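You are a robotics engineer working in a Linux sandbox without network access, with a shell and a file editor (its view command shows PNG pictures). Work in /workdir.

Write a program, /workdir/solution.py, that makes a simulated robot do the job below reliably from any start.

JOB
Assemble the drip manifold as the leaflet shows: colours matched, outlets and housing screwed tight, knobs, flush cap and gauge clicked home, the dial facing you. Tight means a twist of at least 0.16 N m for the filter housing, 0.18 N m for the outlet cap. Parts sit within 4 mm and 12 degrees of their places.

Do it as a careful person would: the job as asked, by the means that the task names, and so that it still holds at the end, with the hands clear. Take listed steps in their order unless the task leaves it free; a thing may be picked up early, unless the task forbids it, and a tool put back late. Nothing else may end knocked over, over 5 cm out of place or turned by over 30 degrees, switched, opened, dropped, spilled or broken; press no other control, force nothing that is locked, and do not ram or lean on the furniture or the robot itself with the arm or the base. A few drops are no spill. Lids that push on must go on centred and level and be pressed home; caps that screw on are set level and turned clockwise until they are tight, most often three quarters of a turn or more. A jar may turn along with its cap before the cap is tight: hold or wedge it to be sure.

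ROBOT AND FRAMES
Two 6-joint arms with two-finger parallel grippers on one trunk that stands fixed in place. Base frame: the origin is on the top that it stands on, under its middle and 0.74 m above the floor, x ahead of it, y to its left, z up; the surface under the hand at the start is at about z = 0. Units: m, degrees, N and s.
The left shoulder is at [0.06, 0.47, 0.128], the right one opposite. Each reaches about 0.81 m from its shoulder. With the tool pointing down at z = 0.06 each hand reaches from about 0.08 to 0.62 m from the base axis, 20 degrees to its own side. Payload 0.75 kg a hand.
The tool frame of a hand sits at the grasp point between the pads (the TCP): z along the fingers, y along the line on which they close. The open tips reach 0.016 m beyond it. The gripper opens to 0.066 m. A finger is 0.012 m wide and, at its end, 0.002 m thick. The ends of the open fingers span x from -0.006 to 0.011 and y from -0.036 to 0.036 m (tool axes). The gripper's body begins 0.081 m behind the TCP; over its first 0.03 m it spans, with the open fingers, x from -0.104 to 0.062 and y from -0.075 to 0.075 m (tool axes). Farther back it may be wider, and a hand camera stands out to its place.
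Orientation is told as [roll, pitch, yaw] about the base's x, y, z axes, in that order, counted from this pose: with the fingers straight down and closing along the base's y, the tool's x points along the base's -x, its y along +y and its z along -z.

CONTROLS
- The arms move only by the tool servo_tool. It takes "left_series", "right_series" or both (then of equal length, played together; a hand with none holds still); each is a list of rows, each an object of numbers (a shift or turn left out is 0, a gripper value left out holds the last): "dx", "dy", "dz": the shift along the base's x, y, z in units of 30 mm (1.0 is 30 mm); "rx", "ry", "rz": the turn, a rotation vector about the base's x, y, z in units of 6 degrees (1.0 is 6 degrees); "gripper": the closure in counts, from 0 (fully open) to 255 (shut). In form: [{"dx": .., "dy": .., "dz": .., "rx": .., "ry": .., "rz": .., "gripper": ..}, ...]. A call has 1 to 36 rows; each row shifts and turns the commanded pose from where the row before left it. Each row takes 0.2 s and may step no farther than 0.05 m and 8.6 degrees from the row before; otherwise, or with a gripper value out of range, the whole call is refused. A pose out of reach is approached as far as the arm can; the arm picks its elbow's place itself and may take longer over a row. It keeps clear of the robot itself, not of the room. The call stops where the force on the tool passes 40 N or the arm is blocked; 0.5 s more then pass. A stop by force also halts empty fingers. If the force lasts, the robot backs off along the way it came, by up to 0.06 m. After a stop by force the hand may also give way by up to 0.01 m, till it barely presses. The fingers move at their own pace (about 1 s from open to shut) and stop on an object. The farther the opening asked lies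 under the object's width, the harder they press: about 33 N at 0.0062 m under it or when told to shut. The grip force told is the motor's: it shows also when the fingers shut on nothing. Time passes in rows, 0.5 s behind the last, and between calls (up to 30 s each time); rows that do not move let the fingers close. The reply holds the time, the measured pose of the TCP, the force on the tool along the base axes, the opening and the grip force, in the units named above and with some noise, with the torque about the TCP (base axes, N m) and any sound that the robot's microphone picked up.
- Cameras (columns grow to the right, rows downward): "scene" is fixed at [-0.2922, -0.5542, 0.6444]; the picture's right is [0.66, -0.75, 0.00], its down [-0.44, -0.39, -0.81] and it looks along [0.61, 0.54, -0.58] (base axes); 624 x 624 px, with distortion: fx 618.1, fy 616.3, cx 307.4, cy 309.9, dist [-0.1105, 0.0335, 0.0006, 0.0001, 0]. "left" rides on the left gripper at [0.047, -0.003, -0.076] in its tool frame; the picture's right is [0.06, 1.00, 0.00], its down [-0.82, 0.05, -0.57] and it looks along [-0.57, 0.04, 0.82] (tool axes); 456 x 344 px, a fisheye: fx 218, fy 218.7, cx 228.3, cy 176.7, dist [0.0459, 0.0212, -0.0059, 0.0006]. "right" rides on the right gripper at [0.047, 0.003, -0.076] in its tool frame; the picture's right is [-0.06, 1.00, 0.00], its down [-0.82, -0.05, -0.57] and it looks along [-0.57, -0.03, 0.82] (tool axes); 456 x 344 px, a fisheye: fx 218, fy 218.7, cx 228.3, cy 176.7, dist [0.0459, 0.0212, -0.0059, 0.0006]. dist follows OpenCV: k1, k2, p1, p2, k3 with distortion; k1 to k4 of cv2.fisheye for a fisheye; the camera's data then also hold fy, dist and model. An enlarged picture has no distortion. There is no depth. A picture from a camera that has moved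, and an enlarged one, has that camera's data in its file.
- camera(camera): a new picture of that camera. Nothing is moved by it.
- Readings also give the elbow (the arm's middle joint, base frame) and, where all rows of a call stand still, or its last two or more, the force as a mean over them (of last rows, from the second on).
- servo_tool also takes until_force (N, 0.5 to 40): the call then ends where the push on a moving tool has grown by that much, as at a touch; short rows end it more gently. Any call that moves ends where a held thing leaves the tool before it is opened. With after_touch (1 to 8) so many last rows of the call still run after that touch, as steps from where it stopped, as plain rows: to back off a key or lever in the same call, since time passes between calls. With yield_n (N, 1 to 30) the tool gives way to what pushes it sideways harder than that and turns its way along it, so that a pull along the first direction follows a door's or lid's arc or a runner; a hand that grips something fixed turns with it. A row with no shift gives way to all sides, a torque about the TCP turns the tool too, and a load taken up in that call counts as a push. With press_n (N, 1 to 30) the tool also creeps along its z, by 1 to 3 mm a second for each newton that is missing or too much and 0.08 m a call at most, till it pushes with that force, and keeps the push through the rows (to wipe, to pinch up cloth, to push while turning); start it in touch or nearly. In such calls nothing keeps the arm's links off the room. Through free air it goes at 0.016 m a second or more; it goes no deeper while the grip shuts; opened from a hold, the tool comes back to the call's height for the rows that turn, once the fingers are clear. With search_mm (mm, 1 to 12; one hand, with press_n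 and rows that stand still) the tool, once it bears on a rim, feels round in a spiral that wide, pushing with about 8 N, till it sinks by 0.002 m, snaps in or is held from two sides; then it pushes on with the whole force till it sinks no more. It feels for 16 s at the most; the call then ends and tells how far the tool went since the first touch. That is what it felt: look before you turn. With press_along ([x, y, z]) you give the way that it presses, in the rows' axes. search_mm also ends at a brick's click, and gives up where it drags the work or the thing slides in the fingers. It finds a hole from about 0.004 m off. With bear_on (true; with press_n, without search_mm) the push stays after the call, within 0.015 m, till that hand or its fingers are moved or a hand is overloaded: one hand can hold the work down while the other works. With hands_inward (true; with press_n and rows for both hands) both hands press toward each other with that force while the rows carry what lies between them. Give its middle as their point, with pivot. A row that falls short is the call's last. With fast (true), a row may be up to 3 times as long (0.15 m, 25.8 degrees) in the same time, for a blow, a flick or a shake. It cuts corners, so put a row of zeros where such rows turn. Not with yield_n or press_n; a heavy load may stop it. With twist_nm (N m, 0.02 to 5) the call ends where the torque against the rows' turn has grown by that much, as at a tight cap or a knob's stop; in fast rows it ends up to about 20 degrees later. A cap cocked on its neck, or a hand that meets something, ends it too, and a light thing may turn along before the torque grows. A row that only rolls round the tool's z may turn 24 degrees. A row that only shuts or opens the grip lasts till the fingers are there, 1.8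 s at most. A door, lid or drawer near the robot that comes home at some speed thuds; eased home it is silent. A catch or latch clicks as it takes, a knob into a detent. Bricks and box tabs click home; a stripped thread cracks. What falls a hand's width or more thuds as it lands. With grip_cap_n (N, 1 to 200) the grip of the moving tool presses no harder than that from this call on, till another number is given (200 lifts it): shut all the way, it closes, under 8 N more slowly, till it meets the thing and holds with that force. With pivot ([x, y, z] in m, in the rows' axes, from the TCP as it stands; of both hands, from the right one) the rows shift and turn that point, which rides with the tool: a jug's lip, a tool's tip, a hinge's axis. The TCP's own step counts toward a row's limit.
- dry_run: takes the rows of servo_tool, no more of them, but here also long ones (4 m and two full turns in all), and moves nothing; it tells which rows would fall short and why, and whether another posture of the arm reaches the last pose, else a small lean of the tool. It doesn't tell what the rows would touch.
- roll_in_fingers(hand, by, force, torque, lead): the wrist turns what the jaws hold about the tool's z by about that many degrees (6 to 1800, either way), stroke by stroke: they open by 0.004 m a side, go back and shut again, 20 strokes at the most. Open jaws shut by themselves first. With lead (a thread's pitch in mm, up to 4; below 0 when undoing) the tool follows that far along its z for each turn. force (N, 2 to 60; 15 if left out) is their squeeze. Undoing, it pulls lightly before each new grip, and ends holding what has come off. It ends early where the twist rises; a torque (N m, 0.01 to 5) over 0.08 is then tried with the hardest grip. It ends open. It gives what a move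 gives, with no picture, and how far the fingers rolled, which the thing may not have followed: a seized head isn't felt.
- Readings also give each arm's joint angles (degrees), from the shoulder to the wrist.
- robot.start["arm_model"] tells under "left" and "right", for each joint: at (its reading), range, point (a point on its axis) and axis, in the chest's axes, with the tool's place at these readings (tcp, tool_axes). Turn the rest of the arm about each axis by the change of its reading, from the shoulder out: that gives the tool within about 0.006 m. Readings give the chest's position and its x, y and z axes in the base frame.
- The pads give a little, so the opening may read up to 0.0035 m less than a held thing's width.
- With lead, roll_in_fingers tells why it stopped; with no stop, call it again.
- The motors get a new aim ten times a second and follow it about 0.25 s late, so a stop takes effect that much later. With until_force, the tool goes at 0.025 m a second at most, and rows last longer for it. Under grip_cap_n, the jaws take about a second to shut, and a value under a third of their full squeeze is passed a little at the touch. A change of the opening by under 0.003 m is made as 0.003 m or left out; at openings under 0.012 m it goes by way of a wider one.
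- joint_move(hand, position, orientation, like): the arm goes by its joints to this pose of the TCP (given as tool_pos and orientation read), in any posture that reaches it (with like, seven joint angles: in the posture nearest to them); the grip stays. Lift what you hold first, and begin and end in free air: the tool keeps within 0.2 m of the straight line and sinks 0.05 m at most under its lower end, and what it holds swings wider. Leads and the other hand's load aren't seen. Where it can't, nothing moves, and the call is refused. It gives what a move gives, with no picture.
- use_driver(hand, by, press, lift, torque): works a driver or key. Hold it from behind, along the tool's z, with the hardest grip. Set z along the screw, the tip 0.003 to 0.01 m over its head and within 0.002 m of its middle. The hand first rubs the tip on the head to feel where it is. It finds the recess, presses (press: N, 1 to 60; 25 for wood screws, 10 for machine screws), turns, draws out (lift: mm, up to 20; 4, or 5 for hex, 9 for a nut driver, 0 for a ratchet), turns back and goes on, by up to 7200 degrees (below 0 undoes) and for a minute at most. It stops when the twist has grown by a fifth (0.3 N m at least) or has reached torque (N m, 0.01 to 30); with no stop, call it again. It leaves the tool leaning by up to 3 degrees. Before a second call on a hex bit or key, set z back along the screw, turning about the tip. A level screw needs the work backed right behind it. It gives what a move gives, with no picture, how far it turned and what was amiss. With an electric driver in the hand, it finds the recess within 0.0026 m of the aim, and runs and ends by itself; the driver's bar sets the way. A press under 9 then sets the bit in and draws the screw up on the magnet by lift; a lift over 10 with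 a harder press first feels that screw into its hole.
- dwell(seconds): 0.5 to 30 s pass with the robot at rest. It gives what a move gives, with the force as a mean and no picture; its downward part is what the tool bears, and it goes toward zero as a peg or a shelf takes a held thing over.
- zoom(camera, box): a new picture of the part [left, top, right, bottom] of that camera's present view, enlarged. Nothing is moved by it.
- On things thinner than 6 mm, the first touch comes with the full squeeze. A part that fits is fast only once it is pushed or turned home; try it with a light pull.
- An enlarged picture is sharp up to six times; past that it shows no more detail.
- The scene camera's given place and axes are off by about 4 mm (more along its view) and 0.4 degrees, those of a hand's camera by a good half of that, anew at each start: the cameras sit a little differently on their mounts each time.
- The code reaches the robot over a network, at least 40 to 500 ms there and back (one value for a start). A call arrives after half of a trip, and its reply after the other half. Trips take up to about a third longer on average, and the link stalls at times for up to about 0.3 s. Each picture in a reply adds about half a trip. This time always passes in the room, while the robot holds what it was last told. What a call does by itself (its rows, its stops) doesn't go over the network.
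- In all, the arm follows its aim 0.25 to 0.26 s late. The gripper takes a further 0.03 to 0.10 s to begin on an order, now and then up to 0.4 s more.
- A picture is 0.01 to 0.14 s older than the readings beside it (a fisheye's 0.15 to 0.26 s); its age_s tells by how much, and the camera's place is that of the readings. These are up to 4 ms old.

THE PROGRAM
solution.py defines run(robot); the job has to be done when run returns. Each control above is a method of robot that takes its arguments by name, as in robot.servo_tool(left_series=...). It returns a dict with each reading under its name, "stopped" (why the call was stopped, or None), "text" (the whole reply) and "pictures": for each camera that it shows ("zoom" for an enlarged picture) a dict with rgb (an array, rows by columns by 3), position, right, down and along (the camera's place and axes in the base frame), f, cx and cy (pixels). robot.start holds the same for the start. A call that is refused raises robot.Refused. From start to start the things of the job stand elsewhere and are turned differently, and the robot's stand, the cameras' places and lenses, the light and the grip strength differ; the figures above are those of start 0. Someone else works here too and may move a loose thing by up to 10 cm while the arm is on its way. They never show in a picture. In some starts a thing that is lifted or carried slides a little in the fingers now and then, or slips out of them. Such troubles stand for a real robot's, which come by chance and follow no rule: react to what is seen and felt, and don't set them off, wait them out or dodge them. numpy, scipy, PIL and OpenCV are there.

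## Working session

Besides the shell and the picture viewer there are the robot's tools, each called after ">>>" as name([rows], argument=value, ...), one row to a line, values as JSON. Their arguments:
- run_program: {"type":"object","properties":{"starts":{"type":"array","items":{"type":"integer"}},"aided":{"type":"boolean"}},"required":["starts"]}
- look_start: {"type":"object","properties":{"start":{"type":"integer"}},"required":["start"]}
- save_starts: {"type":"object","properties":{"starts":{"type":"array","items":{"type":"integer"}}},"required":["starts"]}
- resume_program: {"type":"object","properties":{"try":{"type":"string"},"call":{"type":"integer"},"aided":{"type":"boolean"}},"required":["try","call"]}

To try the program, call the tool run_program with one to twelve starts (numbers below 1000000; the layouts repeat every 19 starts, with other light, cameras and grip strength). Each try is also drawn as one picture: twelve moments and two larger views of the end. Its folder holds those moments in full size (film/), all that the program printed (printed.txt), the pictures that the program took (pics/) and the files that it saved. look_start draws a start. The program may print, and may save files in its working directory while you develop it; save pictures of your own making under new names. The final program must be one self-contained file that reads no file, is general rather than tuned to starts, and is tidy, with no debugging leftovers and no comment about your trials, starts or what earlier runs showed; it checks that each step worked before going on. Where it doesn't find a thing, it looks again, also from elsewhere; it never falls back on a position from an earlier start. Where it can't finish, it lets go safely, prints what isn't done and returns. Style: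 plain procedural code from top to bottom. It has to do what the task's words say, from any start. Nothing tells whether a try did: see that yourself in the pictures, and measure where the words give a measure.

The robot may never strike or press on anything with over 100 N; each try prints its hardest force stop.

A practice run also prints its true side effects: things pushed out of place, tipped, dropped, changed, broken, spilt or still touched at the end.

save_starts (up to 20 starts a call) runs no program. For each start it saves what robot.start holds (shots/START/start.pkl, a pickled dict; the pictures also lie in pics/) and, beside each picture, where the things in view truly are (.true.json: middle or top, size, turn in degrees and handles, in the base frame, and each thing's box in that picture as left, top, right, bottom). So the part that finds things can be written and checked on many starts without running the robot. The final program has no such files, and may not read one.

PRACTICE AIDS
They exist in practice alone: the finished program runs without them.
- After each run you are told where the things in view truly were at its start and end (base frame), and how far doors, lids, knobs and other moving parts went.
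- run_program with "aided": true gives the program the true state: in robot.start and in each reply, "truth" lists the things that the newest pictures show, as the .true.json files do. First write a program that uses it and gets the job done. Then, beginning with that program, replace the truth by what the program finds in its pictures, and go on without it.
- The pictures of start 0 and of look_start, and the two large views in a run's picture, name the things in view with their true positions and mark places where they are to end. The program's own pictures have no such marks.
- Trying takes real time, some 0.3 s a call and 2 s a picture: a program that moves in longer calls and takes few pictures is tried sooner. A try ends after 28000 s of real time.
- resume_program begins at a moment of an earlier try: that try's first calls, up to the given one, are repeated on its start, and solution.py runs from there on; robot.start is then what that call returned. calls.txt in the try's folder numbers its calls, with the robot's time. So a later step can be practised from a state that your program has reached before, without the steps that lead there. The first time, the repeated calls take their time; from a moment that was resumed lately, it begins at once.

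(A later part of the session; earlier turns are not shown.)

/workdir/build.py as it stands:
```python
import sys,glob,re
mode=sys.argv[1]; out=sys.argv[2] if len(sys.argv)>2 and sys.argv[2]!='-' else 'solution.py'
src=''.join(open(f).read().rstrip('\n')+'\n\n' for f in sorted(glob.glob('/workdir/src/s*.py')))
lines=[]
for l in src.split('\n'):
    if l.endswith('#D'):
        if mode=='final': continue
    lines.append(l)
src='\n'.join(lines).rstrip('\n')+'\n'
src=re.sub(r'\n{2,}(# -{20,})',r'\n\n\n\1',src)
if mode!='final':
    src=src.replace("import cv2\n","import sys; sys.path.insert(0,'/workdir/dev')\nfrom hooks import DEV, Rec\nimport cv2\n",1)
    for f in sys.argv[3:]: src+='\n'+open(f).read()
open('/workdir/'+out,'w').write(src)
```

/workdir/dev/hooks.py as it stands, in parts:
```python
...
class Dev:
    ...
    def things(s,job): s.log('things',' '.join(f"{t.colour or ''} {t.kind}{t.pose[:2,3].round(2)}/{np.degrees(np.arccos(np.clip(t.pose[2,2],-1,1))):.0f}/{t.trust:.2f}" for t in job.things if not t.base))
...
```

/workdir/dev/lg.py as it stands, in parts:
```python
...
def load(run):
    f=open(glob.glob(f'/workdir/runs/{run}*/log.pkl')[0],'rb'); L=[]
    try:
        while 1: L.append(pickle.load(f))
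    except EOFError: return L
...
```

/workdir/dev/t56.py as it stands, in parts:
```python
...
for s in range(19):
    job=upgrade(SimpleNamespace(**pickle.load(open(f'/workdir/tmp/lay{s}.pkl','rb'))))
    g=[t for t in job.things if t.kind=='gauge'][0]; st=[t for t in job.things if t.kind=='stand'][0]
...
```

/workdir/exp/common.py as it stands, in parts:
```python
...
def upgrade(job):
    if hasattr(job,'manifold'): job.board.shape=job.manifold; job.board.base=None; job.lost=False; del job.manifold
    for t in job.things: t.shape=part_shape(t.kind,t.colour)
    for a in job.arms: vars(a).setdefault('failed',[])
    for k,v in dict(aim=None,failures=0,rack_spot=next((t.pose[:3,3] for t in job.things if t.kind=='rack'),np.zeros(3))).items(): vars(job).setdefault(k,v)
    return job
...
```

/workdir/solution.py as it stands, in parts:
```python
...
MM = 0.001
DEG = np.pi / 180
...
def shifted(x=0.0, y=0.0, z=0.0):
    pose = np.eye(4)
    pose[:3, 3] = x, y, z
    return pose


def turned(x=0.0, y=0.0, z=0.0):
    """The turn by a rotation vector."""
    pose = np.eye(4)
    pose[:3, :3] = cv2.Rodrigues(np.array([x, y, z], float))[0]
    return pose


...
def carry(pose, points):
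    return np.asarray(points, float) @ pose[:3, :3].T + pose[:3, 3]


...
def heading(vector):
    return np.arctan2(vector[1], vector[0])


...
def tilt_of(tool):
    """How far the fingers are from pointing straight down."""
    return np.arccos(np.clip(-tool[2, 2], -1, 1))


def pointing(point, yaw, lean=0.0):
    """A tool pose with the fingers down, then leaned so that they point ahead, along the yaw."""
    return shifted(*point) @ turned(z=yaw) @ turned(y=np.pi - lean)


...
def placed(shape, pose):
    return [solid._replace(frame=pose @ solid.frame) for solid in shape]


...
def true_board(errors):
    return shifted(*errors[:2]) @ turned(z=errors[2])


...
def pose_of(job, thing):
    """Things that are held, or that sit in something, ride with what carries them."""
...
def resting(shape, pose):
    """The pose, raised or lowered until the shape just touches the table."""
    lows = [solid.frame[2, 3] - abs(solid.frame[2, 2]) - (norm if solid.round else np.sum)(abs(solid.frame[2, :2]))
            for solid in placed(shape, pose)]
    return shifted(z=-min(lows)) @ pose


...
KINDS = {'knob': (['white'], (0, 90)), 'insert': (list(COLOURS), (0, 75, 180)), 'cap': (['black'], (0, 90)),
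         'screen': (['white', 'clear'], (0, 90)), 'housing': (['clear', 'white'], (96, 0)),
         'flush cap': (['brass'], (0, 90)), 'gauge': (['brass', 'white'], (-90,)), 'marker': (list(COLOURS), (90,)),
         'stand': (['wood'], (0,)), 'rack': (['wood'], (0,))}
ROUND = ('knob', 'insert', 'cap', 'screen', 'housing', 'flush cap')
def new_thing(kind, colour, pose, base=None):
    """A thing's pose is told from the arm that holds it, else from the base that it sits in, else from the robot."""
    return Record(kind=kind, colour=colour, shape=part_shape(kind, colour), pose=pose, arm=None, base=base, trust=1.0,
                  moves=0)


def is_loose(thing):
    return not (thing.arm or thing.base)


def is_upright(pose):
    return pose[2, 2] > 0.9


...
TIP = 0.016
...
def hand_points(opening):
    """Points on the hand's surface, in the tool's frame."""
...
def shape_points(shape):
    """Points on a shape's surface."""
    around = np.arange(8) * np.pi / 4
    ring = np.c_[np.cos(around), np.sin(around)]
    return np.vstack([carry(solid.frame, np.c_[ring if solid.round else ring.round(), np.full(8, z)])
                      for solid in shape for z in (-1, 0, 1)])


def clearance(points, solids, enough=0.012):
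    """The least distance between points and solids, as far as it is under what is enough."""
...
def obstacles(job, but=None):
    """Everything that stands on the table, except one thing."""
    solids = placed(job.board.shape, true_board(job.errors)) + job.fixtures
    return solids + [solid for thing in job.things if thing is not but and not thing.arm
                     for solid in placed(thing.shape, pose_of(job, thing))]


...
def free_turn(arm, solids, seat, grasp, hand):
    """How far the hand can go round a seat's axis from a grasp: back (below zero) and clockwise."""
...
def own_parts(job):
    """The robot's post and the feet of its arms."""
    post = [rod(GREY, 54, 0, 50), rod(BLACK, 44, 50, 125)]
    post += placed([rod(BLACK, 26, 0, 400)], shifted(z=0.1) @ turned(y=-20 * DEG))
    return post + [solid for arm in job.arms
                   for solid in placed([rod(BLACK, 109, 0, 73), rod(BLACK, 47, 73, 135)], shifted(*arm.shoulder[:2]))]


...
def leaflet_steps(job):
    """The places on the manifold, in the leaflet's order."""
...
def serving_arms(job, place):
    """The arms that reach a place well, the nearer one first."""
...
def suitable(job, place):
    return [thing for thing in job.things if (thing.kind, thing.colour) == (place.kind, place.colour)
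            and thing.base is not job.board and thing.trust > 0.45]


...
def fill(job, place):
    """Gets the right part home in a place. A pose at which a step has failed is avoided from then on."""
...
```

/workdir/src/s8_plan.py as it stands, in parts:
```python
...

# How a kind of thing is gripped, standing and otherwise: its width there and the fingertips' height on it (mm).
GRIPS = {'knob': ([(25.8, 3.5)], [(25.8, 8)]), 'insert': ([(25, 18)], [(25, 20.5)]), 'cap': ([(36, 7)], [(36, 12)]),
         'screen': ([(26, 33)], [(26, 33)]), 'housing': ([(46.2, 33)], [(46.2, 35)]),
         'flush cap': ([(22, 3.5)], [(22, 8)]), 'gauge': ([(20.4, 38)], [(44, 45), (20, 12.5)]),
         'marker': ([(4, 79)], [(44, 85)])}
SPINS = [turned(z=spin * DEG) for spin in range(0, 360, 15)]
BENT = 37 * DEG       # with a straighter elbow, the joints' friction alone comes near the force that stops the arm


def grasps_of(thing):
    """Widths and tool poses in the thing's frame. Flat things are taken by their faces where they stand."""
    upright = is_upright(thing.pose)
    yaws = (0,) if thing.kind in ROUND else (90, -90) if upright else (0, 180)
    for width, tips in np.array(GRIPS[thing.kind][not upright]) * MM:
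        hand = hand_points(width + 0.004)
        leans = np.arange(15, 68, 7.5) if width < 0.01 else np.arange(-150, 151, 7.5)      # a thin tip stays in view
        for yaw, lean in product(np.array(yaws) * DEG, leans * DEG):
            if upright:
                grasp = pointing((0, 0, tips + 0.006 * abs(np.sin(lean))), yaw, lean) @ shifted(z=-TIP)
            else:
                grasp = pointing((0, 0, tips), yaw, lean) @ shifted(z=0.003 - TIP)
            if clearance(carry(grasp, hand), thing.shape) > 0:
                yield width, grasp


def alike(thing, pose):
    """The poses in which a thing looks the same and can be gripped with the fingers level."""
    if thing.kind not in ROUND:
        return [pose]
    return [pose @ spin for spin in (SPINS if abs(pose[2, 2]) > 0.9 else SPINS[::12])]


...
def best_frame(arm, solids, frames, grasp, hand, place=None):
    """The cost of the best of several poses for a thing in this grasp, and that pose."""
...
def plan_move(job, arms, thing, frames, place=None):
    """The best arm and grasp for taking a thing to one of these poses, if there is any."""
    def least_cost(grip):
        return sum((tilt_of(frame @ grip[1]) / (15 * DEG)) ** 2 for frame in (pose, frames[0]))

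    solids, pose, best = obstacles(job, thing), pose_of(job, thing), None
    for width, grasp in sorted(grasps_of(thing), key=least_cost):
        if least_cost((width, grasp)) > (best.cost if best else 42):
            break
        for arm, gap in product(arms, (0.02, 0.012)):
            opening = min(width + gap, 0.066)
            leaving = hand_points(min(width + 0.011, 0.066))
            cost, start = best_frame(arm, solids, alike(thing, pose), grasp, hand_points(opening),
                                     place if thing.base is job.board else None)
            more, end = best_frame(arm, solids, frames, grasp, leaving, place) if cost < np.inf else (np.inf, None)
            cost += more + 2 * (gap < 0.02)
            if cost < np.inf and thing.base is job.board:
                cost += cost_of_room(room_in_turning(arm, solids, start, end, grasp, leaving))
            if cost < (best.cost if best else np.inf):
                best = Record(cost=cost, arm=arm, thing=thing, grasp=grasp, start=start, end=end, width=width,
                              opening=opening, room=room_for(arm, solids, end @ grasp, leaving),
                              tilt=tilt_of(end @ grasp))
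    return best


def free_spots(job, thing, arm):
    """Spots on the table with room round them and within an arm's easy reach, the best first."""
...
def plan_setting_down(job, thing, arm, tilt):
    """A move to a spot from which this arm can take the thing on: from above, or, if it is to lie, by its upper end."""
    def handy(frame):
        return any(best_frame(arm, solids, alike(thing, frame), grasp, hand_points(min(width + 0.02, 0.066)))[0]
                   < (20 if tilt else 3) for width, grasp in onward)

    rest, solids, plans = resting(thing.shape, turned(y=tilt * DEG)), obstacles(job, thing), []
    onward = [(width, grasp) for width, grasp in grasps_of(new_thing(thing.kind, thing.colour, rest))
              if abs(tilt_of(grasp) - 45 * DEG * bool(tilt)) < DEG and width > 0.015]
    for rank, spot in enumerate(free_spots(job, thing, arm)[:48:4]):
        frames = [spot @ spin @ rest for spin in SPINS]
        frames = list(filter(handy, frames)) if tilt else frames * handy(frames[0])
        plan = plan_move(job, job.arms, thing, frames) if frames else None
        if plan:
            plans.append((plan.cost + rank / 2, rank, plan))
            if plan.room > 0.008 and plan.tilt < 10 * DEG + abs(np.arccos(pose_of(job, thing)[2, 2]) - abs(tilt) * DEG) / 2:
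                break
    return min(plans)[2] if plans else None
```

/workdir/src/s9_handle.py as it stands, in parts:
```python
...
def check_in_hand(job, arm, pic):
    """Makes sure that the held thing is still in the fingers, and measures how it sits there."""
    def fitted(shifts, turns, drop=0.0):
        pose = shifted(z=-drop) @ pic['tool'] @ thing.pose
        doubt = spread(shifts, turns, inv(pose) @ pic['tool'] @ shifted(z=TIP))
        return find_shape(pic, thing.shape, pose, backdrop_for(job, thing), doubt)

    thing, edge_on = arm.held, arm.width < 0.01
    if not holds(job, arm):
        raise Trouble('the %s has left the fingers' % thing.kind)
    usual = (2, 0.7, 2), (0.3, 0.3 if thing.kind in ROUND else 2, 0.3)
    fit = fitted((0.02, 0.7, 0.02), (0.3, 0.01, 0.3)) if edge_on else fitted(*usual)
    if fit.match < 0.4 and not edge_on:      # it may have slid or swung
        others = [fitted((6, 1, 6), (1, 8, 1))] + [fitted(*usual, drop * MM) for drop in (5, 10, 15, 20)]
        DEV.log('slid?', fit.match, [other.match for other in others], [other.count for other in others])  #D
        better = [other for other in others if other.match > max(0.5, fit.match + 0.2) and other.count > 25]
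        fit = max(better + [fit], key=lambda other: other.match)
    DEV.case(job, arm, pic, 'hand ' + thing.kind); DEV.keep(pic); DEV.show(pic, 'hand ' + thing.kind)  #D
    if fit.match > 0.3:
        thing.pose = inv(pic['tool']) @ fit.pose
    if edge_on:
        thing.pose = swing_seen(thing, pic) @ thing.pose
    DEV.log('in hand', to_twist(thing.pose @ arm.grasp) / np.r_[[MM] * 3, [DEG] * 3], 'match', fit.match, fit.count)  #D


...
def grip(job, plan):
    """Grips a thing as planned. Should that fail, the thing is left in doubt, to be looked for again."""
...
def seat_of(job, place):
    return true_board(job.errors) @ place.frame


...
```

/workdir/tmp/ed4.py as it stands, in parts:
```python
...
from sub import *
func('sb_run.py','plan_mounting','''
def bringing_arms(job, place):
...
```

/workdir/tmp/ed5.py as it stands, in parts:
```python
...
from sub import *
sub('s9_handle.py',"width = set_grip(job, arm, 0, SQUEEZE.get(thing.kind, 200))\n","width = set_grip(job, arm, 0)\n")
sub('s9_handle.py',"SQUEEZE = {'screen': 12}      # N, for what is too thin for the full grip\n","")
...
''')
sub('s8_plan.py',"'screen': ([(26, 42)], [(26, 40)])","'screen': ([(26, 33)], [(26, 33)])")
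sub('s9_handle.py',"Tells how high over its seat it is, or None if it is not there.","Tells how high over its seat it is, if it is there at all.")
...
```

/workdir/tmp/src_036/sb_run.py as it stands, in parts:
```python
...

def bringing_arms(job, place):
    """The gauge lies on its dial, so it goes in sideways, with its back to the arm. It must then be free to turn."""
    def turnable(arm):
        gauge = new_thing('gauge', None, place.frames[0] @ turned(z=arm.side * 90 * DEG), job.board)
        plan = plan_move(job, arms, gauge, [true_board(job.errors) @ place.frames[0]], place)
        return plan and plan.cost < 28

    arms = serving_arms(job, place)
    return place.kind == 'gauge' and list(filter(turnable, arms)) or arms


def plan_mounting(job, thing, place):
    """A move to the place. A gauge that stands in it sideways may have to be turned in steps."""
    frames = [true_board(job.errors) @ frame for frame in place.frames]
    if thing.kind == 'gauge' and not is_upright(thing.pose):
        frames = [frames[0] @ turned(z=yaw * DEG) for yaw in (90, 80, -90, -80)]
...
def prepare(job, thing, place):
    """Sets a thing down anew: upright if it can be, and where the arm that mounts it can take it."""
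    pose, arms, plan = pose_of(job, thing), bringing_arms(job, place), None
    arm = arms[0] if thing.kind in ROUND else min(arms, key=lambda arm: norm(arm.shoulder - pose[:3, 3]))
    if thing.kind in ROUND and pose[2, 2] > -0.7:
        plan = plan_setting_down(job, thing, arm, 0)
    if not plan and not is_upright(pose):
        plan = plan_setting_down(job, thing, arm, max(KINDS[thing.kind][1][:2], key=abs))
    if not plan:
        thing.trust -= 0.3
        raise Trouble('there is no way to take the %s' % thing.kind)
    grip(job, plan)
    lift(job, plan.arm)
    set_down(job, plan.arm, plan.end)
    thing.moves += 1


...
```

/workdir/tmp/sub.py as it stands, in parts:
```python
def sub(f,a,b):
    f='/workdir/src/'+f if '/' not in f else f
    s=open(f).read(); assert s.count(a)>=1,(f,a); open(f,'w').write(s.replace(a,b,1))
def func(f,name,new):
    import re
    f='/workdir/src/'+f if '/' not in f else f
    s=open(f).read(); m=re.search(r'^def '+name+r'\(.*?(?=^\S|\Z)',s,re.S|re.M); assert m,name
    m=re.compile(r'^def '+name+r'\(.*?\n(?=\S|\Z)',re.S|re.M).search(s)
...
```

```bash
cd /workdir && cat > tmp/ed.py <<'EOF'
import sys; sys.path.insert(0,'/workdir/tmp')
from sub import *
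sub('s8_plan.py',"""# How a kind of thing is gripped, standing and otherwise: its width there and the fingertips' height on it (mm).""",
"""# How a kind of thing is gripped, standing and otherwise: its width there and the fingertips' height on it (mm).
# A second way is a makeshift for a tight spot.""")
sub('s8_plan.py',"[(46.2, 35)])","[(46.2, 35), (9.8, 67)])")
func('s8_plan.py','grasps_of','''
def grasps_of(thing):
    """Widths, tool poses in the thing's frame, and costs. Flat things are taken by their faces where they stand."""
    upright = is_upright(thing.pose)
    yaws = (0,) if thing.kind in ROUND else (90, -90) if upright else (0, 180)
    for rank, (width, tips) in enumerate(np.array(GRIPS[thing.kind][not upright]) * MM):
        hand = hand_points(width + 0.004)
        leans = np.arange(15, 68, 7.5) if width < THIN else np.arange(-150, 151, 7.5)      # a thin tip stays in view
        ways = list(product(yaws, leans, [0]))
        if thing.kind == 'gauge' and width > 0.04:      # its round case can also be taken askew
            ways += product(yaws, (-90, 90), (-45, -30, -15, 15, 30, 45))
        for yaw, lean, skew in np.array(ways) * DEG:
            height, depth = (tips + 0.006 * abs(np.sin(lean)), 0) if upright else (tips, 0.003)
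            grasp = shifted(z=height) @ turned(x=skew) @ pointing((0, 0, 0), yaw, lean) @ shifted(z=depth - TIP)
            if clearance(carry(grasp, hand), thing.shape) > 0:
                yield width, grasp, 8 * rank + 4 * abs(skew)
''')
sub('s8_plan.py',"BENT = 37","THIN = 0.005\nBENT = 37")
sub('s8_plan.py',"""        return sum((tilt_of(frame @ grip[1]) / (15 * DEG)) ** 2 for frame in (pose, frames[0]))""",
"""        return grip[2] + sum((tilt_of(frame @ grip[1]) / (15 * DEG)) ** 2 for frame in (pose, frames[0]))""")
sub('s8_plan.py',"""    for width, grasp in sorted(grasps_of(thing), key=least_cost):
        if least_cost((width, grasp)) > (best.cost if best else 42):""","""    for width, grasp, awkward in sorted(grasps_of(thing), key=least_cost):
        if least_cost((width, grasp, awkward)) > (best.cost if best else 42):""")
sub('s8_plan.py',"cost += more + 2 * (gap < 0.02)","cost += more + awkward + 2 * (gap < 0.02)")
sub('s8_plan.py',"""    onward = [(width, grasp) for width, grasp in grasps_of(new_thing(thing.kind, thing.colour, rest))
              if abs(tilt_of(grasp) - 45 * DEG * bool(tilt)) < DEG and width > 0.015]""",
"""    onward = [(width, grasp) for width, grasp, awkward in grasps_of(new_thing(thing.kind, thing.colour, rest))
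              if abs(tilt_of(grasp) - 45 * DEG * bool(tilt)) < DEG and not awkward]""")
sub('s9_handle.py',"arm.width < 0.01","arm.width < THIN")
EOF
python tmp/ed.py; python build.py dev solution.py exp/common.py; cd dev; cat > t57.py <<'EOF'
from off import *
job=upgrade(SimpleNamespace(**pickle.load(open('/workdir/runs/036_start37/cp/727.pkl','rb')))); job.fixtures=own_parts(job)+job.fixtures[-2:]
place=job.places[15]; print(seat_of(job,place)[:3,3],job.errors[2]/DEG,[norm((seat_of(job,place)[:3,3]-a.shoulder)[:2]) for a in job.arms])
g=[t for t in job.things if t.kind=='gauge']; print([(t.pose[:3,3],t.trust) for t in g])
arms=serving_arms(job,place); seat=true_board(job.errors)@place.frames[0]; solids=obstacles(job,g[0])
for yaw in (90,80,70,60,-60,-70,-80,-90):
    gauge=new_thing('gauge',None,place.frames[0]@turned(z=yaw*DEG),job.board); out=[]
    for rest in (0,.3,.6):
        p=plan_move(job,arms,gauge,[seat@turned(z=rest*yaw*DEG)],place); out.append(p and (p.arm.hand[0],round(p.cost),round(p.tilt/DEG)))
    ins=[(a.hand[0],round(tilt_of(gr)/DEG),round(best_frame(a,solids,[seat@turned(z=yaw*DEG)],gr,hand_points(w+.011),place)[0],1)) for a in job.arms for w,gr,k in grasps_of(g[0]) if not k and tilt_of(g[0].pose@gr)<67*DEG]
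    print(yaw,out,[i for i in ins if i[2]<np.inf])
EOF
python t57.py
```

```text
[0.44 0.12 0.06] 1.1690645259781913 [np.float64(0.5180258157237866), np.float64(0.7068649358979704)]
[(array([ 0.18, -0.02,  0.01]), np.float64(1.1109825827785913))]
90 [('l', 12, 7), ('l', 12, 0), ('l', 11, 0)] [('l', 60, np.float64(20.5)), ('l', 52, np.float64(15.6)), ('l', 45, np.float64(10.0)), ('l', 38, np.float64(6.6)), ('l', 30, np.float64(4.3)), ('l', 30, np.float64(10.5)), ('l', 38, np.float64(13.7)), ('l', 45, np.float64(21.7)), ('l', 52, np.float64(30.3))]
80 [('l', 12, 7), ('l', 12, 7), ('l', 11, 0)] [('l', 45, np.float64(20.1)), ('l', 38, np.float64(8.3)), ('l', 30, np.float64(4.6)), ('l', 30, np.float64(10.2)), ('l', 38, np.float64(14.0)), ('l', 45, np.float64(25.8))]
70 [('l', 13, 7), ('l', 12, 7), ('l', 13, 0)] [('l', 38, np.float64(18.9)), ('l', 30, np.float64(7.0)), ('l', 30, np.float64(12.0)), ('l', 38, np.float64(23.9))]
60 [('l', 14, 0), ('l', 14, 0), ('l', 13, 0)] [('l', 30, np.float64(15.7)), ('l', 30, np.float64(20.0))]
-60 [('l', 4, 8), ('l', 4, 8), ('l', 5, 8)] []
-70 [('l', 5, 8), ('l', 6, 15), ('l', 7, 15)] []
-80 [('l', 6, 8), ('l', 6, 8), ('l', 7, 8)] []
-90 [('l', 6, 8), ('l', 7, 8), ('l', 8, 8)] []
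```

```bash
cd /workdir/dev && cat > t58.py <<'EOF'
from off import *
import solution
def simulate(job,first=0,last=20):
    out=[]; solution.print=lambda *a:0
    def note(plan,star): out.append('%s%s%s/%.0f/%.0f/%.0f'%(plan.arm.hand[0],star,'!'*int(plan.width<.021 and plan.thing.kind in('housing','gauge') and star=='*'),tilt_of(plan.start@plan.grasp)/DEG,plan.tilt/DEG,plan.cost))
    def mo(job,plan,place):
        t=plan.thing; note(plan,''); t.base=job.board; t.pose=place.frame=inv(true_board(job.errors))@plan.end; place.thing=t
        place.done=t.kind in ROUND or abs(heading(place.frame[:,0]))<.2
        if place.twist: plan.arm.grasp,plan.arm.width=plan.grasp,plan.width; out.append('(%.0f)'%(np.ptp(free_turn(plan.arm,obstacles(job,t),plan.end,plan.grasp,hand_points(plan.width+.011)))/DEG))
        if t.kind=='gauge': out.append('(%.0f)'%(heading(place.frame[:,0])/DEG))
    def gr(job,plan): note(plan,'*'); plan.thing.pose=plan.end; plan.thing.trust=1; plan.thing.base=None
    def look(job,place):
        out.append('LOOK')
        for t in job.things:
            if t.kind==place.kind: t.trust=1
    solution.mount=mo; solution.grip=gr; solution.lift=solution.set_down=solution.recover=lambda *a:0; solution.look_for=look
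    for k,p in enumerate(leaflet_steps(job)[:last]):
        if k<first:
            t=suitable(job,p)[0]; t.base=job.board; t.pose=p.frame; continue
        out.append('|'+p.kind[:3])
        try: fill(job,p)
        except Trouble: out.append('FAIL')
    return ' '.join(out)
def layout(s):
    job=upgrade(SimpleNamespace(**pickle.load(open(f'/workdir/tmp/lay{s}.pkl','rb')))); job.fixtures=own_parts(job)+job.fixtures[-2:]
    for a in job.arms: a.failed=[]
    return job
if __name__=='__main__':
    for s in range(int(sys.argv[1]),19,2):
        t0=time.time(); o=simulate(layout(s),int(sys.argv[2])); print(s,round(time.time()-t0),o,flush=True)
EOF
(timeout 570 python t58.py 0 0 > ../tmp/a0.txt 2>&1 & timeout 570 python t58.py 1 0 > ../tmp/a1.txt 2>&1; wait); cat ../tmp/a0.txt ../tmp/a1.txt | sort -n | sed -E 's/\|kno.*\|scr/|scr/' | cut -c1-300; grep -cE "(LOOK|FAIL).*\|scr" ../tmp/a0.txt ../tmp/a1.txt
```

```text
0 23 |scr l/0/0/0 |hou l*/36/60/24 l/0/0/1 (290) |flu l/0/0/11 |gau l*/0/0/3 l/45/45/24 (90) l/7/7/12 (0) |mar r/30/30/10 |mar r/15/15/3 |mar r/15/15/3 |mar r/15/15/3
1 16 |scr l/0/0/0 |hou l*/44/52/24 l/0/0/1 (290) |flu l/0/0/11 |gau l/45/45/21 (90) l/15/15/18 (-0) |mar r/23/23/6 |mar r/15/15/3 |mar r/15/15/3 |mar r/15/15/3
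2 18 |scr l/8/8/1 |hou l*/44/52/24 l/0/0/1 (290) |flu l/0/0/10 |gau l/38/52/23 (90) l/8/8/15 (-0) |mar r/38/38/14 |mar r/23/23/6 |mar r/15/15/3 |mar r/15/15/3
3 19 |scr l/0/0/0 |hou l*/2/2/2 l*/44/52/23 l/0/0/1 (300) |flu l/0/0/11 |gau r/38/52/20 (-80) l/0/0/6 (-0) |mar r/38/38/14 |mar r/23/23/6 |mar r/15/15/3 |mar r/15/15/3
4 16 |scr l/0/0/0 |hou l*/44/52/23 l/0/0/1 (300) |flu l/0/0/11 |gau l*/0/0/0 l/45/45/21 (90) l/8/8/15 (0) |mar r/45/45/20 |mar r/23/23/6 |mar r/15/15/3 |mar r/15/15/3
5 14 |scr l/0/0/0 |hou l*/44/52/24 l/0/0/1 (290) |flu l/0/0/10 |gau l/45/45/22 (90) l/7/7/12 (-0) |mar r/53/52/27 |mar r/38/38/14 |mar r/23/23/6 |mar r/15/15/3
6 19 |scr l/0/0/0 |hou l*/44/52/27 l/0/0/0 (300) |flu l/0/0/11 |gau l*/0/0/3 l/38/52/24 (90) l/7/7/12 (-0) |mar r/38/38/14 |mar r/23/23/6 |mar r/15/15/3 |mar r/15/15/3
7 17 |scr l/0/0/0 |hou l*/36/60/24 l/0/0/0 (300) |flu l/0/0/10 |gau l/30/60/25 (90) l/8/8/15 (-0) |mar r/38/38/14 |mar r/23/23/6 |mar r/15/15/3 |mar r/15/15/3
8 25 |scr l/0/0/0 |hou l*/36/60/25 l/0/0/0 (290) |flu l/0/0/10 |gau l*/8/8/1 l/45/45/21 (90) l/7/7/12 (-0) |mar r/38/38/14 |mar r/23/23/6 |mar r/15/15/3 |mar r/15/15/3
9 18 |scr l/0/0/0 |hou l*/36/60/24 l/0/0/1 (300) |flu l/0/0/11 |gau l/30/60/26 (90) l/8/8/15 (0) |mar r/38/38/14 |mar r/23/23/6 |mar r/15/15/3 |mar r/15/15/3
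10 18 |scr l/0/0/0 |hou l*/44/52/23 l/0/0/0 (300) |flu l*/38/52/32 l/0/0/11 |gau l/45/45/21 (90) l/8/8/15 (-0) |mar r/38/38/14 |mar r/23/23/6 |mar r/15/15/3 |mar r/15/15/3
11 21 |scr l/0/0/0 |hou l*/2/2/1 l*/44/52/23 l/0/0/1 (290) |flu l/0/0/11 |gau l/45/45/27 (90) l/7/7/12 (0) |mar r/23/23/6 |mar r/15/15/3 |mar r/15/15/3 |mar r/15/15/3
12 19 |scr l/8/8/1 |hou l*/36/60/25 l/15/15/4 (140) |flu l/8/8/12 |gau l*/0/0/0 r/38/52/21 (-80) r/23/23/8 (-0) |mar r/23/23/6 |mar r/15/15/3 |mar r/15/15/3 |mar r/15/15/3
13 19 |scr l/0/0/0 |hou l*/44/52/23 l/0/0/0 (300) |flu l/0/0/10 |gau l*/0/0/1 l/45/45/22 (90) l/8/8/15 (-0) |mar r/38/38/14 |mar r/23/23/6 |mar r/15/15/3 |mar r/15/15/3
14 20 |scr l/0/0/0 |hou l*/44/52/23 l/0/0/1 (300) |flu l/0/0/10 |gau l*/0/0/4 l/45/45/25 (90) l/8/8/15 (0) |mar r/38/38/14 |mar r/23/23/6 |mar r/15/15/3 |mar r/15/15/3
15 15 |scr l/0/0/0 |hou l*/44/52/23 l/0/0/1 (290) |flu l/0/0/10 |gau l/45/45/21 (90) l/7/7/12 (-0) |mar r/53/52/27 |mar r/38/38/14 |mar r/23/23/6 |mar r/15/15/3
16 20 |scr l/0/0/0 |hou l*!/21/21/14 l*/44/52/23 l/0/0/0 (300) |flu l/0/0/10 |gau l/45/45/21 (90) l/8/8/15 (-0) |mar r/38/38/14 |mar r/23/23/6 |mar r/15/15/3 |mar r/15/15/3
17 14 |scr l/0/0/0 |hou l*/44/52/24 l/0/0/0 (300) |flu l/0/0/10 |gau l/45/45/21 (90) l/8/8/15 (-0) |mar r/45/45/20 |mar r/23/23/6 |mar r/15/15/4 |mar r/15/15/3
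18 52 |scr l/0/0/0 |hou l*/44/52/23 l/0/0/1 (290) |flu l/0/0/11 |gau r*/0/0/1 r*/0/0/0 r*/0/0/0 r*/0/0/0 r*/0/0/0 r*/0/0/0 r*/0/0/0 r*/0/0/0 r*/0/0/0 r*/0/0/0 r*/0/0/0 r*/0/0/0 r*/0/0/0 r*/0/0/0 r*/0/0/0 r*/0/0/0 FAIL |mar r/53/52/27 |mar r/38/38/14 |mar r/23/23/6 |mar r/15/15/3
../tmp/a0.txt:0
../tmp/a1.txt:0
```

```bash
cd /workdir/dev && cat > t59.py <<'EOF'
from t58 import *
job=layout(18); simulate(job,15,15); place=leaflet_steps(job)[15]
g=[t for t in job.things if t.kind=='gauge'][0]; arm=job.arms[0]
print([a.hand for a in bringing_arms(job,place)],[a.hand for a in serving_arms(job,place)])
p=plan_setting_down(job,g,arm,-90); print(p.arm.hand,p.end[:3,3],p.end[:3,2]); g.pose=p.end
solids=obstacles(job,g); seat=true_board(job.errors)@place.frames[0]
for w,gr,k in grasps_of(g):
    if not k and tilt_of(g.pose@gr)<67*DEG:
        print(round(tilt_of(gr)/DEG),gr[:3,0],best_frame(arm,solids,[g.pose],gr,hand_points(.064))[0],[round(best_frame(arm,solids,[seat@turned(z=y*DEG)],gr,hand_points(w+.011),place)[0],1) for y in (90,80,-90,-80)])
print(plan_mounting(job,g,place))
EOF
python t59.py
```

```text
['left', 'right'] ['left', 'right']
left [0.22 0.   0.01] [0. 1. 0.]
150 [0.87 0.   0.5 ] inf [inf, inf, inf, inf]
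142 [0.79 0.   0.61] inf [inf, inf, inf, inf]
135 [0.71 0.   0.71] inf [inf, inf, inf, inf]
128 [0.61 0.   0.79] inf [inf, inf, inf, inf]
120 [0.5  0.   0.87] 4.2467490498246 [inf, inf, inf, inf]
113 [0.38 0.   0.92] 2.480614069179713 [inf, inf, inf, inf]
105 [0.26 0.   0.97] 1.220986696845444 [inf, inf, inf, inf]
97 [0.13 0.   0.99] 0.46627357899293864 [inf, inf, inf, inf]
90 [-0.  0.  1.] 0.21591193666644912 [inf, inf, inf, inf]
82 [-0.13  0.    0.99] 0.5327131950710415 [inf, inf, inf, inf]
75 [-0.26  0.    0.97] 1.3868024976680853 [inf, inf, inf, inf]
67 [-0.38  0.    0.92] 2.8131874764414646 [inf, inf, inf, inf]
60 [-0.5   0.    0.87] 4.891954002018762 [np.float64(20.5), inf, inf, inf]
52 [-0.61  0.    0.79] 7.738824942649906 [np.float64(15.6), inf, inf, inf]
45 [-0.71  0.    0.71] 11.171094945068567 [np.float64(10.0), np.float64(20.1), inf, inf]
38 [-0.79  0.    0.61] 21.39561164957744 [np.float64(6.6), np.float64(8.3), inf, inf]
30 [-0.87  0.    0.5 ] inf [np.float64(4.3), np.float64(4.6), inf, inf]
30 [ 0.87 -0.   -0.5 ] inf [np.float64(10.5), np.float64(10.2), inf, inf]
38 [ 0.79 -0.   -0.61] inf [np.float64(13.7), np.float64(14.0), inf, inf]
45 [ 0.71 -0.   -0.71] inf [np.float64(21.7), np.float64(25.8), inf, inf]
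52 [ 0.61 -0.   -0.79] 7.789608458993444 [np.float64(30.3), inf, inf, inf]
60 [ 0.5  -0.   -0.87] 5.601310854905459 [inf, inf, inf, inf]
68 [ 0.38 -0.   -0.92] 3.886192020698811 [inf, inf, inf, inf]
75 [ 0.26 -0.   -0.97] 2.654931599321332 [inf, inf, inf, inf]
82 [ 0.13 -0.   -0.99] 1.914853325319959 [inf, inf, inf, inf]
90 [-0.  0. -1.] 1.6690436554874268 [inf, inf, inf, inf]
98 [-0.13  0.   -0.99] 1.9645308319732784 [inf, inf, inf, inf]
105 [-0.26  0.   -0.97] 2.7467124047456295 [inf, inf, inf, inf]
112 [-0.38  0.   -0.92] 4.0199011250106 [inf, inf, inf, inf]
120 [-0.5   0.   -0.87] 5.786435491667189 [inf, inf, inf, inf]
128 [-0.61  0.   -0.79] inf [inf, inf, inf, inf]
135 [-0.71  0.   -0.71] inf [inf, inf, inf, inf]
142 [-0.79  0.   -0.61] inf [inf, inf, inf, inf]
150 [-0.87  0.   -0.5 ] inf [inf, inf, inf, inf]
<solution.Record object at 0x7f663a17b550>
```

```bash
cd /workdir && cat > tmp/ed.py <<'EOF'
import sys; sys.path.insert(0,'/workdir/tmp')
from sub import *
func('s8_plan.py','plan_setting_down','''
def mounting_grasps(thing, tilt):
    """The grasps for mounting a thing that rests at this tilt: from above, or, if it lies, aslant by its upper end."""
    grasps = grasps_of(new_thing(thing.kind, thing.colour, turned(y=tilt * DEG)))
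    return [(width, grasp) for width, grasp, awkward in grasps
            if abs(tilt_of(grasp) - 45 * DEG * bool(tilt)) < DEG and not awkward]


def plan_setting_down(job, thing, arm, tilt):
    """A move to a spot from which this arm can take the thing on."""
    def handy(frame):
        return any(best_frame(arm, solids, alike(thing, frame), grasp, hand_points(min(width + 0.02, 0.066)))[0]
                   < (20 if tilt else 3) for width, grasp in onward)

    rest, solids, plans = resting(thing.shape, turned(y=tilt * DEG)), obstacles(job, thing), []
    onward, turn = mounting_grasps(thing, tilt), abs(np.arccos(pose_of(job, thing)[2, 2]) - abs(tilt) * DEG)
    for rank, spot in enumerate(free_spots(job, thing, arm)[5 * max(thing.moves - 1, 0)::4][:12]):
        frames = [spot @ spin @ rest for spin in SPINS]
        frames = list(filter(handy, frames)) if tilt else frames * handy(frames[0])
        plan = plan_move(job, job.arms, thing, frames) if frames else None
        if plan:
            plans.append((plan.cost + rank / 2, rank, plan))
            if plan.room > 0.008 and plan.tilt < 10 * DEG + turn / 2:
                break
    return min(plans)[2] if plans else None
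''')
func('sb_run.py','bringing_arms','''
def bringing_arms(job, place):
    """The gauge lies on its dial, so it goes in sideways, with its back to the arm. It must then be free to turn."""
    def able(arm):
        gauge = new_thing('gauge', None, place.frames[0] @ turned(z=arm.side * 90 * DEG), job.board)
        frames = [pose_of(job, gauge) @ turned(z=-arm.side * less * DEG) for less in (0, 10)]
        if any(best_frame(arm, obstacles(job), frames, grasp, hand_points(width + 0.011), place)[0] < 25
               for width, grasp in mounting_grasps(gauge, -90)):
            plan = plan_move(job, arms, gauge, [true_board(job.errors) @ place.frames[0]], place)
            return plan and plan.cost < 28
        return False

    arms = serving_arms(job, place)
    return place.kind == 'gauge' and list(filter(able, arms)) or arms
''')
sub('sb_run.py',"""    arm = arms[0] if thing.kind in ROUND else min(arms, key=lambda arm: norm(arm.shoulder - pose[:3, 3]))
""","""    arm = arms[thing.moves // 2 % len(arms)]
    if thing.kind not in ROUND and not thing.moves:
        arm = min(arms, key=lambda arm: norm(arm.shoulder - pose[:3, 3]))
""")
EOF
python tmp/ed.py; python build.py dev solution.py exp/common.py; cd dev; (timeout 570 python t58.py 0 13 > ../tmp/a0.txt 2>&1 & timeout 570 python t58.py 1 13 > ../tmp/a1.txt 2>&1; wait); cat ../tmp/a0.txt ../tmp/a1.txt | sort -n | sed -E 's/\|mar.*//' | cut -c1-300
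```

```text
0 7 |hou l*/36/60/24 l/0/0/1 (290) |flu l/0/0/11 |gau l*/0/0/3 l/45/45/24 (90) l/7/7/12 (0) 
1 3 |hou l*/44/52/24 l/0/0/1 (290) |flu l/0/0/11 |gau l/45/45/21 (90) l/15/15/18 (-0) 
2 3 |hou l*/44/52/24 l/0/0/1 (290) |flu l/0/0/10 |gau l/38/52/23 (90) l/8/8/15 (-0) 
3 6 |hou l*/2/2/2 l*/44/52/23 l/0/0/1 (300) |flu l/0/0/11 |gau r/38/52/20 (-80) l/0/0/6 (-0) 
4 6 |hou l*/44/52/23 l/0/0/1 (300) |flu l/0/0/11 |gau l*/0/0/0 l/45/45/21 (90) l/8/8/15 (0) 
5 3 |hou l*/44/52/24 l/0/0/1 (290) |flu l/0/0/10 |gau l/45/45/22 (90) l/7/7/12 (-0) 
6 7 |hou l*/44/52/27 l/0/0/0 (300) |flu l/0/0/11 |gau l*/0/0/3 l/38/52/24 (90) l/7/7/12 (-0) 
7 4 |hou l*/36/60/24 l/0/0/0 (300) |flu l/0/0/10 |gau l/30/60/25 (90) l/8/8/15 (-0) 
8 9 |hou l*/36/60/25 l/0/0/0 (290) |flu l/0/0/10 |gau l*/8/8/1 l/45/45/21 (90) l/7/7/12 (-0) 
9 5 |hou l*/36/60/24 l/0/0/1 (300) |flu l/0/0/11 |gau l/30/60/26 (90) l/8/8/15 (0) 
10 5 |hou l*/44/52/23 l/0/0/0 (300) |flu l*/38/52/32 l/0/0/11 |gau l/45/45/21 (90) l/8/8/15 (-0) 
11 6 |hou l*/2/2/1 l*/44/52/23 l/0/0/1 (290) |flu l/0/0/11 |gau l/45/45/27 (90) l/7/7/12 (0) 
12 6 |hou l*/36/60/25 l/15/15/4 (140) |flu l/8/8/12 |gau l*/0/0/0 r/38/52/21 (-80) r/23/23/8 (-0) 
13 5 |hou l*/44/52/23 l/0/0/0 (300) |flu l/0/0/10 |gau l*/0/0/1 l/45/45/22 (90) l/8/8/15 (-0) 
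14 5 |hou l*/44/52/23 l/0/0/1 (300) |flu l/0/0/10 |gau l*/0/0/4 l/45/45/25 (90) l/8/8/15 (0) 
15 3 |hou l*/44/52/23 l/0/0/1 (290) |flu l/0/0/10 |gau l/45/45/21 (90) l/7/7/12 (-0) 
16 6 |hou l*!/21/21/14 l*/44/52/23 l/0/0/0 (300) |flu l/0/0/10 |gau l/45/45/21 (90) l/8/8/15 (-0) 
17 3 |hou l*/44/52/24 l/0/0/0 (300) |flu l/0/0/10 |gau l/45/45/21 (90) l/8/8/15 (-0) 
18 5 |hou l*/44/52/23 l/0/0/1 (290) |flu l/0/0/11 |gau l*/0/0/1 l/45/45/21 (90) l/7/7/12 (0) 
```

```bash
cd /workdir && python build.py dev solution.py exp/common.py && rm -rf tmp/src_038 && cp -r src tmp/src_038 && mkdir -p tmp/mc && cp solution.py tmp/mc/solution.py && cd dev && cat > t60.py <<'EOF'
import sys; sys.path.insert(0,'/workdir/tmp/mc'); import solution
from t58 import *
def synth(seed,fallen=0.0):
    rng=np.random.default_rng(seed); job=layout(seed%19); other=layout(rng.integers(19))
    move=np.r_[rng.uniform(-.015,.015),rng.uniform(-.02,.02),rng.uniform(-3,3)*DEG]; before=true_board(job.errors); job.errors[:3]+=move
    job.fixtures=job.fixtures[:-2]+placed(job.fixtures[-2:],true_board(job.errors)@inv(before))
    rack=[t for t in job.things if t.kind=='rack'][0]; rack.pose=shifted(0,min(move[1],0))@rack.pose
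    loose=[t for t in job.things if is_loose(t) and t.kind not in('rack','stand')]; job.things=[t for t in job.things if t not in loose]
    for t in loose:
        tilts=KINDS[t.kind][1]; tilt=rng.choice(tilts) if rng.random()<fallen else tilts[0]
        rest=resting(t.shape,turned(y=tilt*DEG)); P=shape_points(t.shape); solids=obstacles(job)
        while 1:
            x,y=rng.uniform(.07,.62),rng.uniform(-.42,.5)
            if t.kind in('housing','gauge','flush cap','screen') and y<-.05 or x>job.errors[0]+.05 and -.26<y-job.errors[1]+.03<.26: continue
            t.pose=shifted(x,y)@turned(z=rng.uniform(0,6.3))@rest
            if clearance(carry(t.pose,P),solids,.03)>.02 and min(np.hypot(x-.06,abs(y)-.47),9)>.145 and np.hypot(x,y)>.1: break
        job.things.append(t)
    return job
if __name__=='__main__':
    for seed in range(*map(int,sys.argv[1:3])):
        t0=time.time(); o=simulate(synth(seed,float(sys.argv[3]))); print(seed,round(time.time()-t0),o,flush=True)
EOF
nohup nice -n 19 sh -c 'python t60.py 0 70 0 > ../tmp/mc0.txt 2>&1; python t60.py 100 130 0.3 > ../tmp/mc1.txt 2>&1' > /dev/null 2>&1 &
sleep 45; cat /workdir/tmp/mc0.txt | cut -c1-500
```

```text
0 24 |kno l/0/0/3 |kno r/0/0/3 |kno r/0/0/3 |kno r/15/15/4 |ins l/8/8/7 |ins l*/0/0/0 r/7/7/7 |ins r/8/7/7 |ins l*/0/0/0 r/7/7/7 |cap l/15/15/6 (120) |cap l*/0/0/0 r/0/0/1 (290) |cap l*/0/0/0 r/0/0/1 (300) |cap l*/0/0/0 r/0/0/1 (290) |scr l/0/0/0 |hou l*/9/9/2 l*/44/52/23 l/0/0/1 (300) |flu l/0/0/11 |gau l*/0/0/1 l/45/45/21 (90) l/0/0/13 (-0) |mar r/23/23/6 |mar r/15/15/3 |mar r/15/15/3 |mar r/15/15/3
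1 20 |kno r/0/0/3 |kno r/23/23/9 |kno l*/0/0/0 r/0/0/3 |kno l*/0/0/0 r/0/0/3 |ins r/8/8/7 |ins r/7/7/7 |ins r/7/7/7 |ins r/7/7/7 |cap r/15/15/5 (140) |cap l*/0/0/0 r/0/0/1 (290) |cap l*/0/0/0 r/0/0/1 (300) |cap l*/0/0/0 r/0/0/1 (290) |scr l/0/0/0 |hou l*/2/2/2 l*/44/52/23 l/8/8/2 (170) |flu l/8/8/11 |gau l/45/45/21 (90) l/23/23/25 (0) |mar r/23/23/6 |mar r/15/15/3 |mar r/15/15/3 |mar r/15/15/3
```

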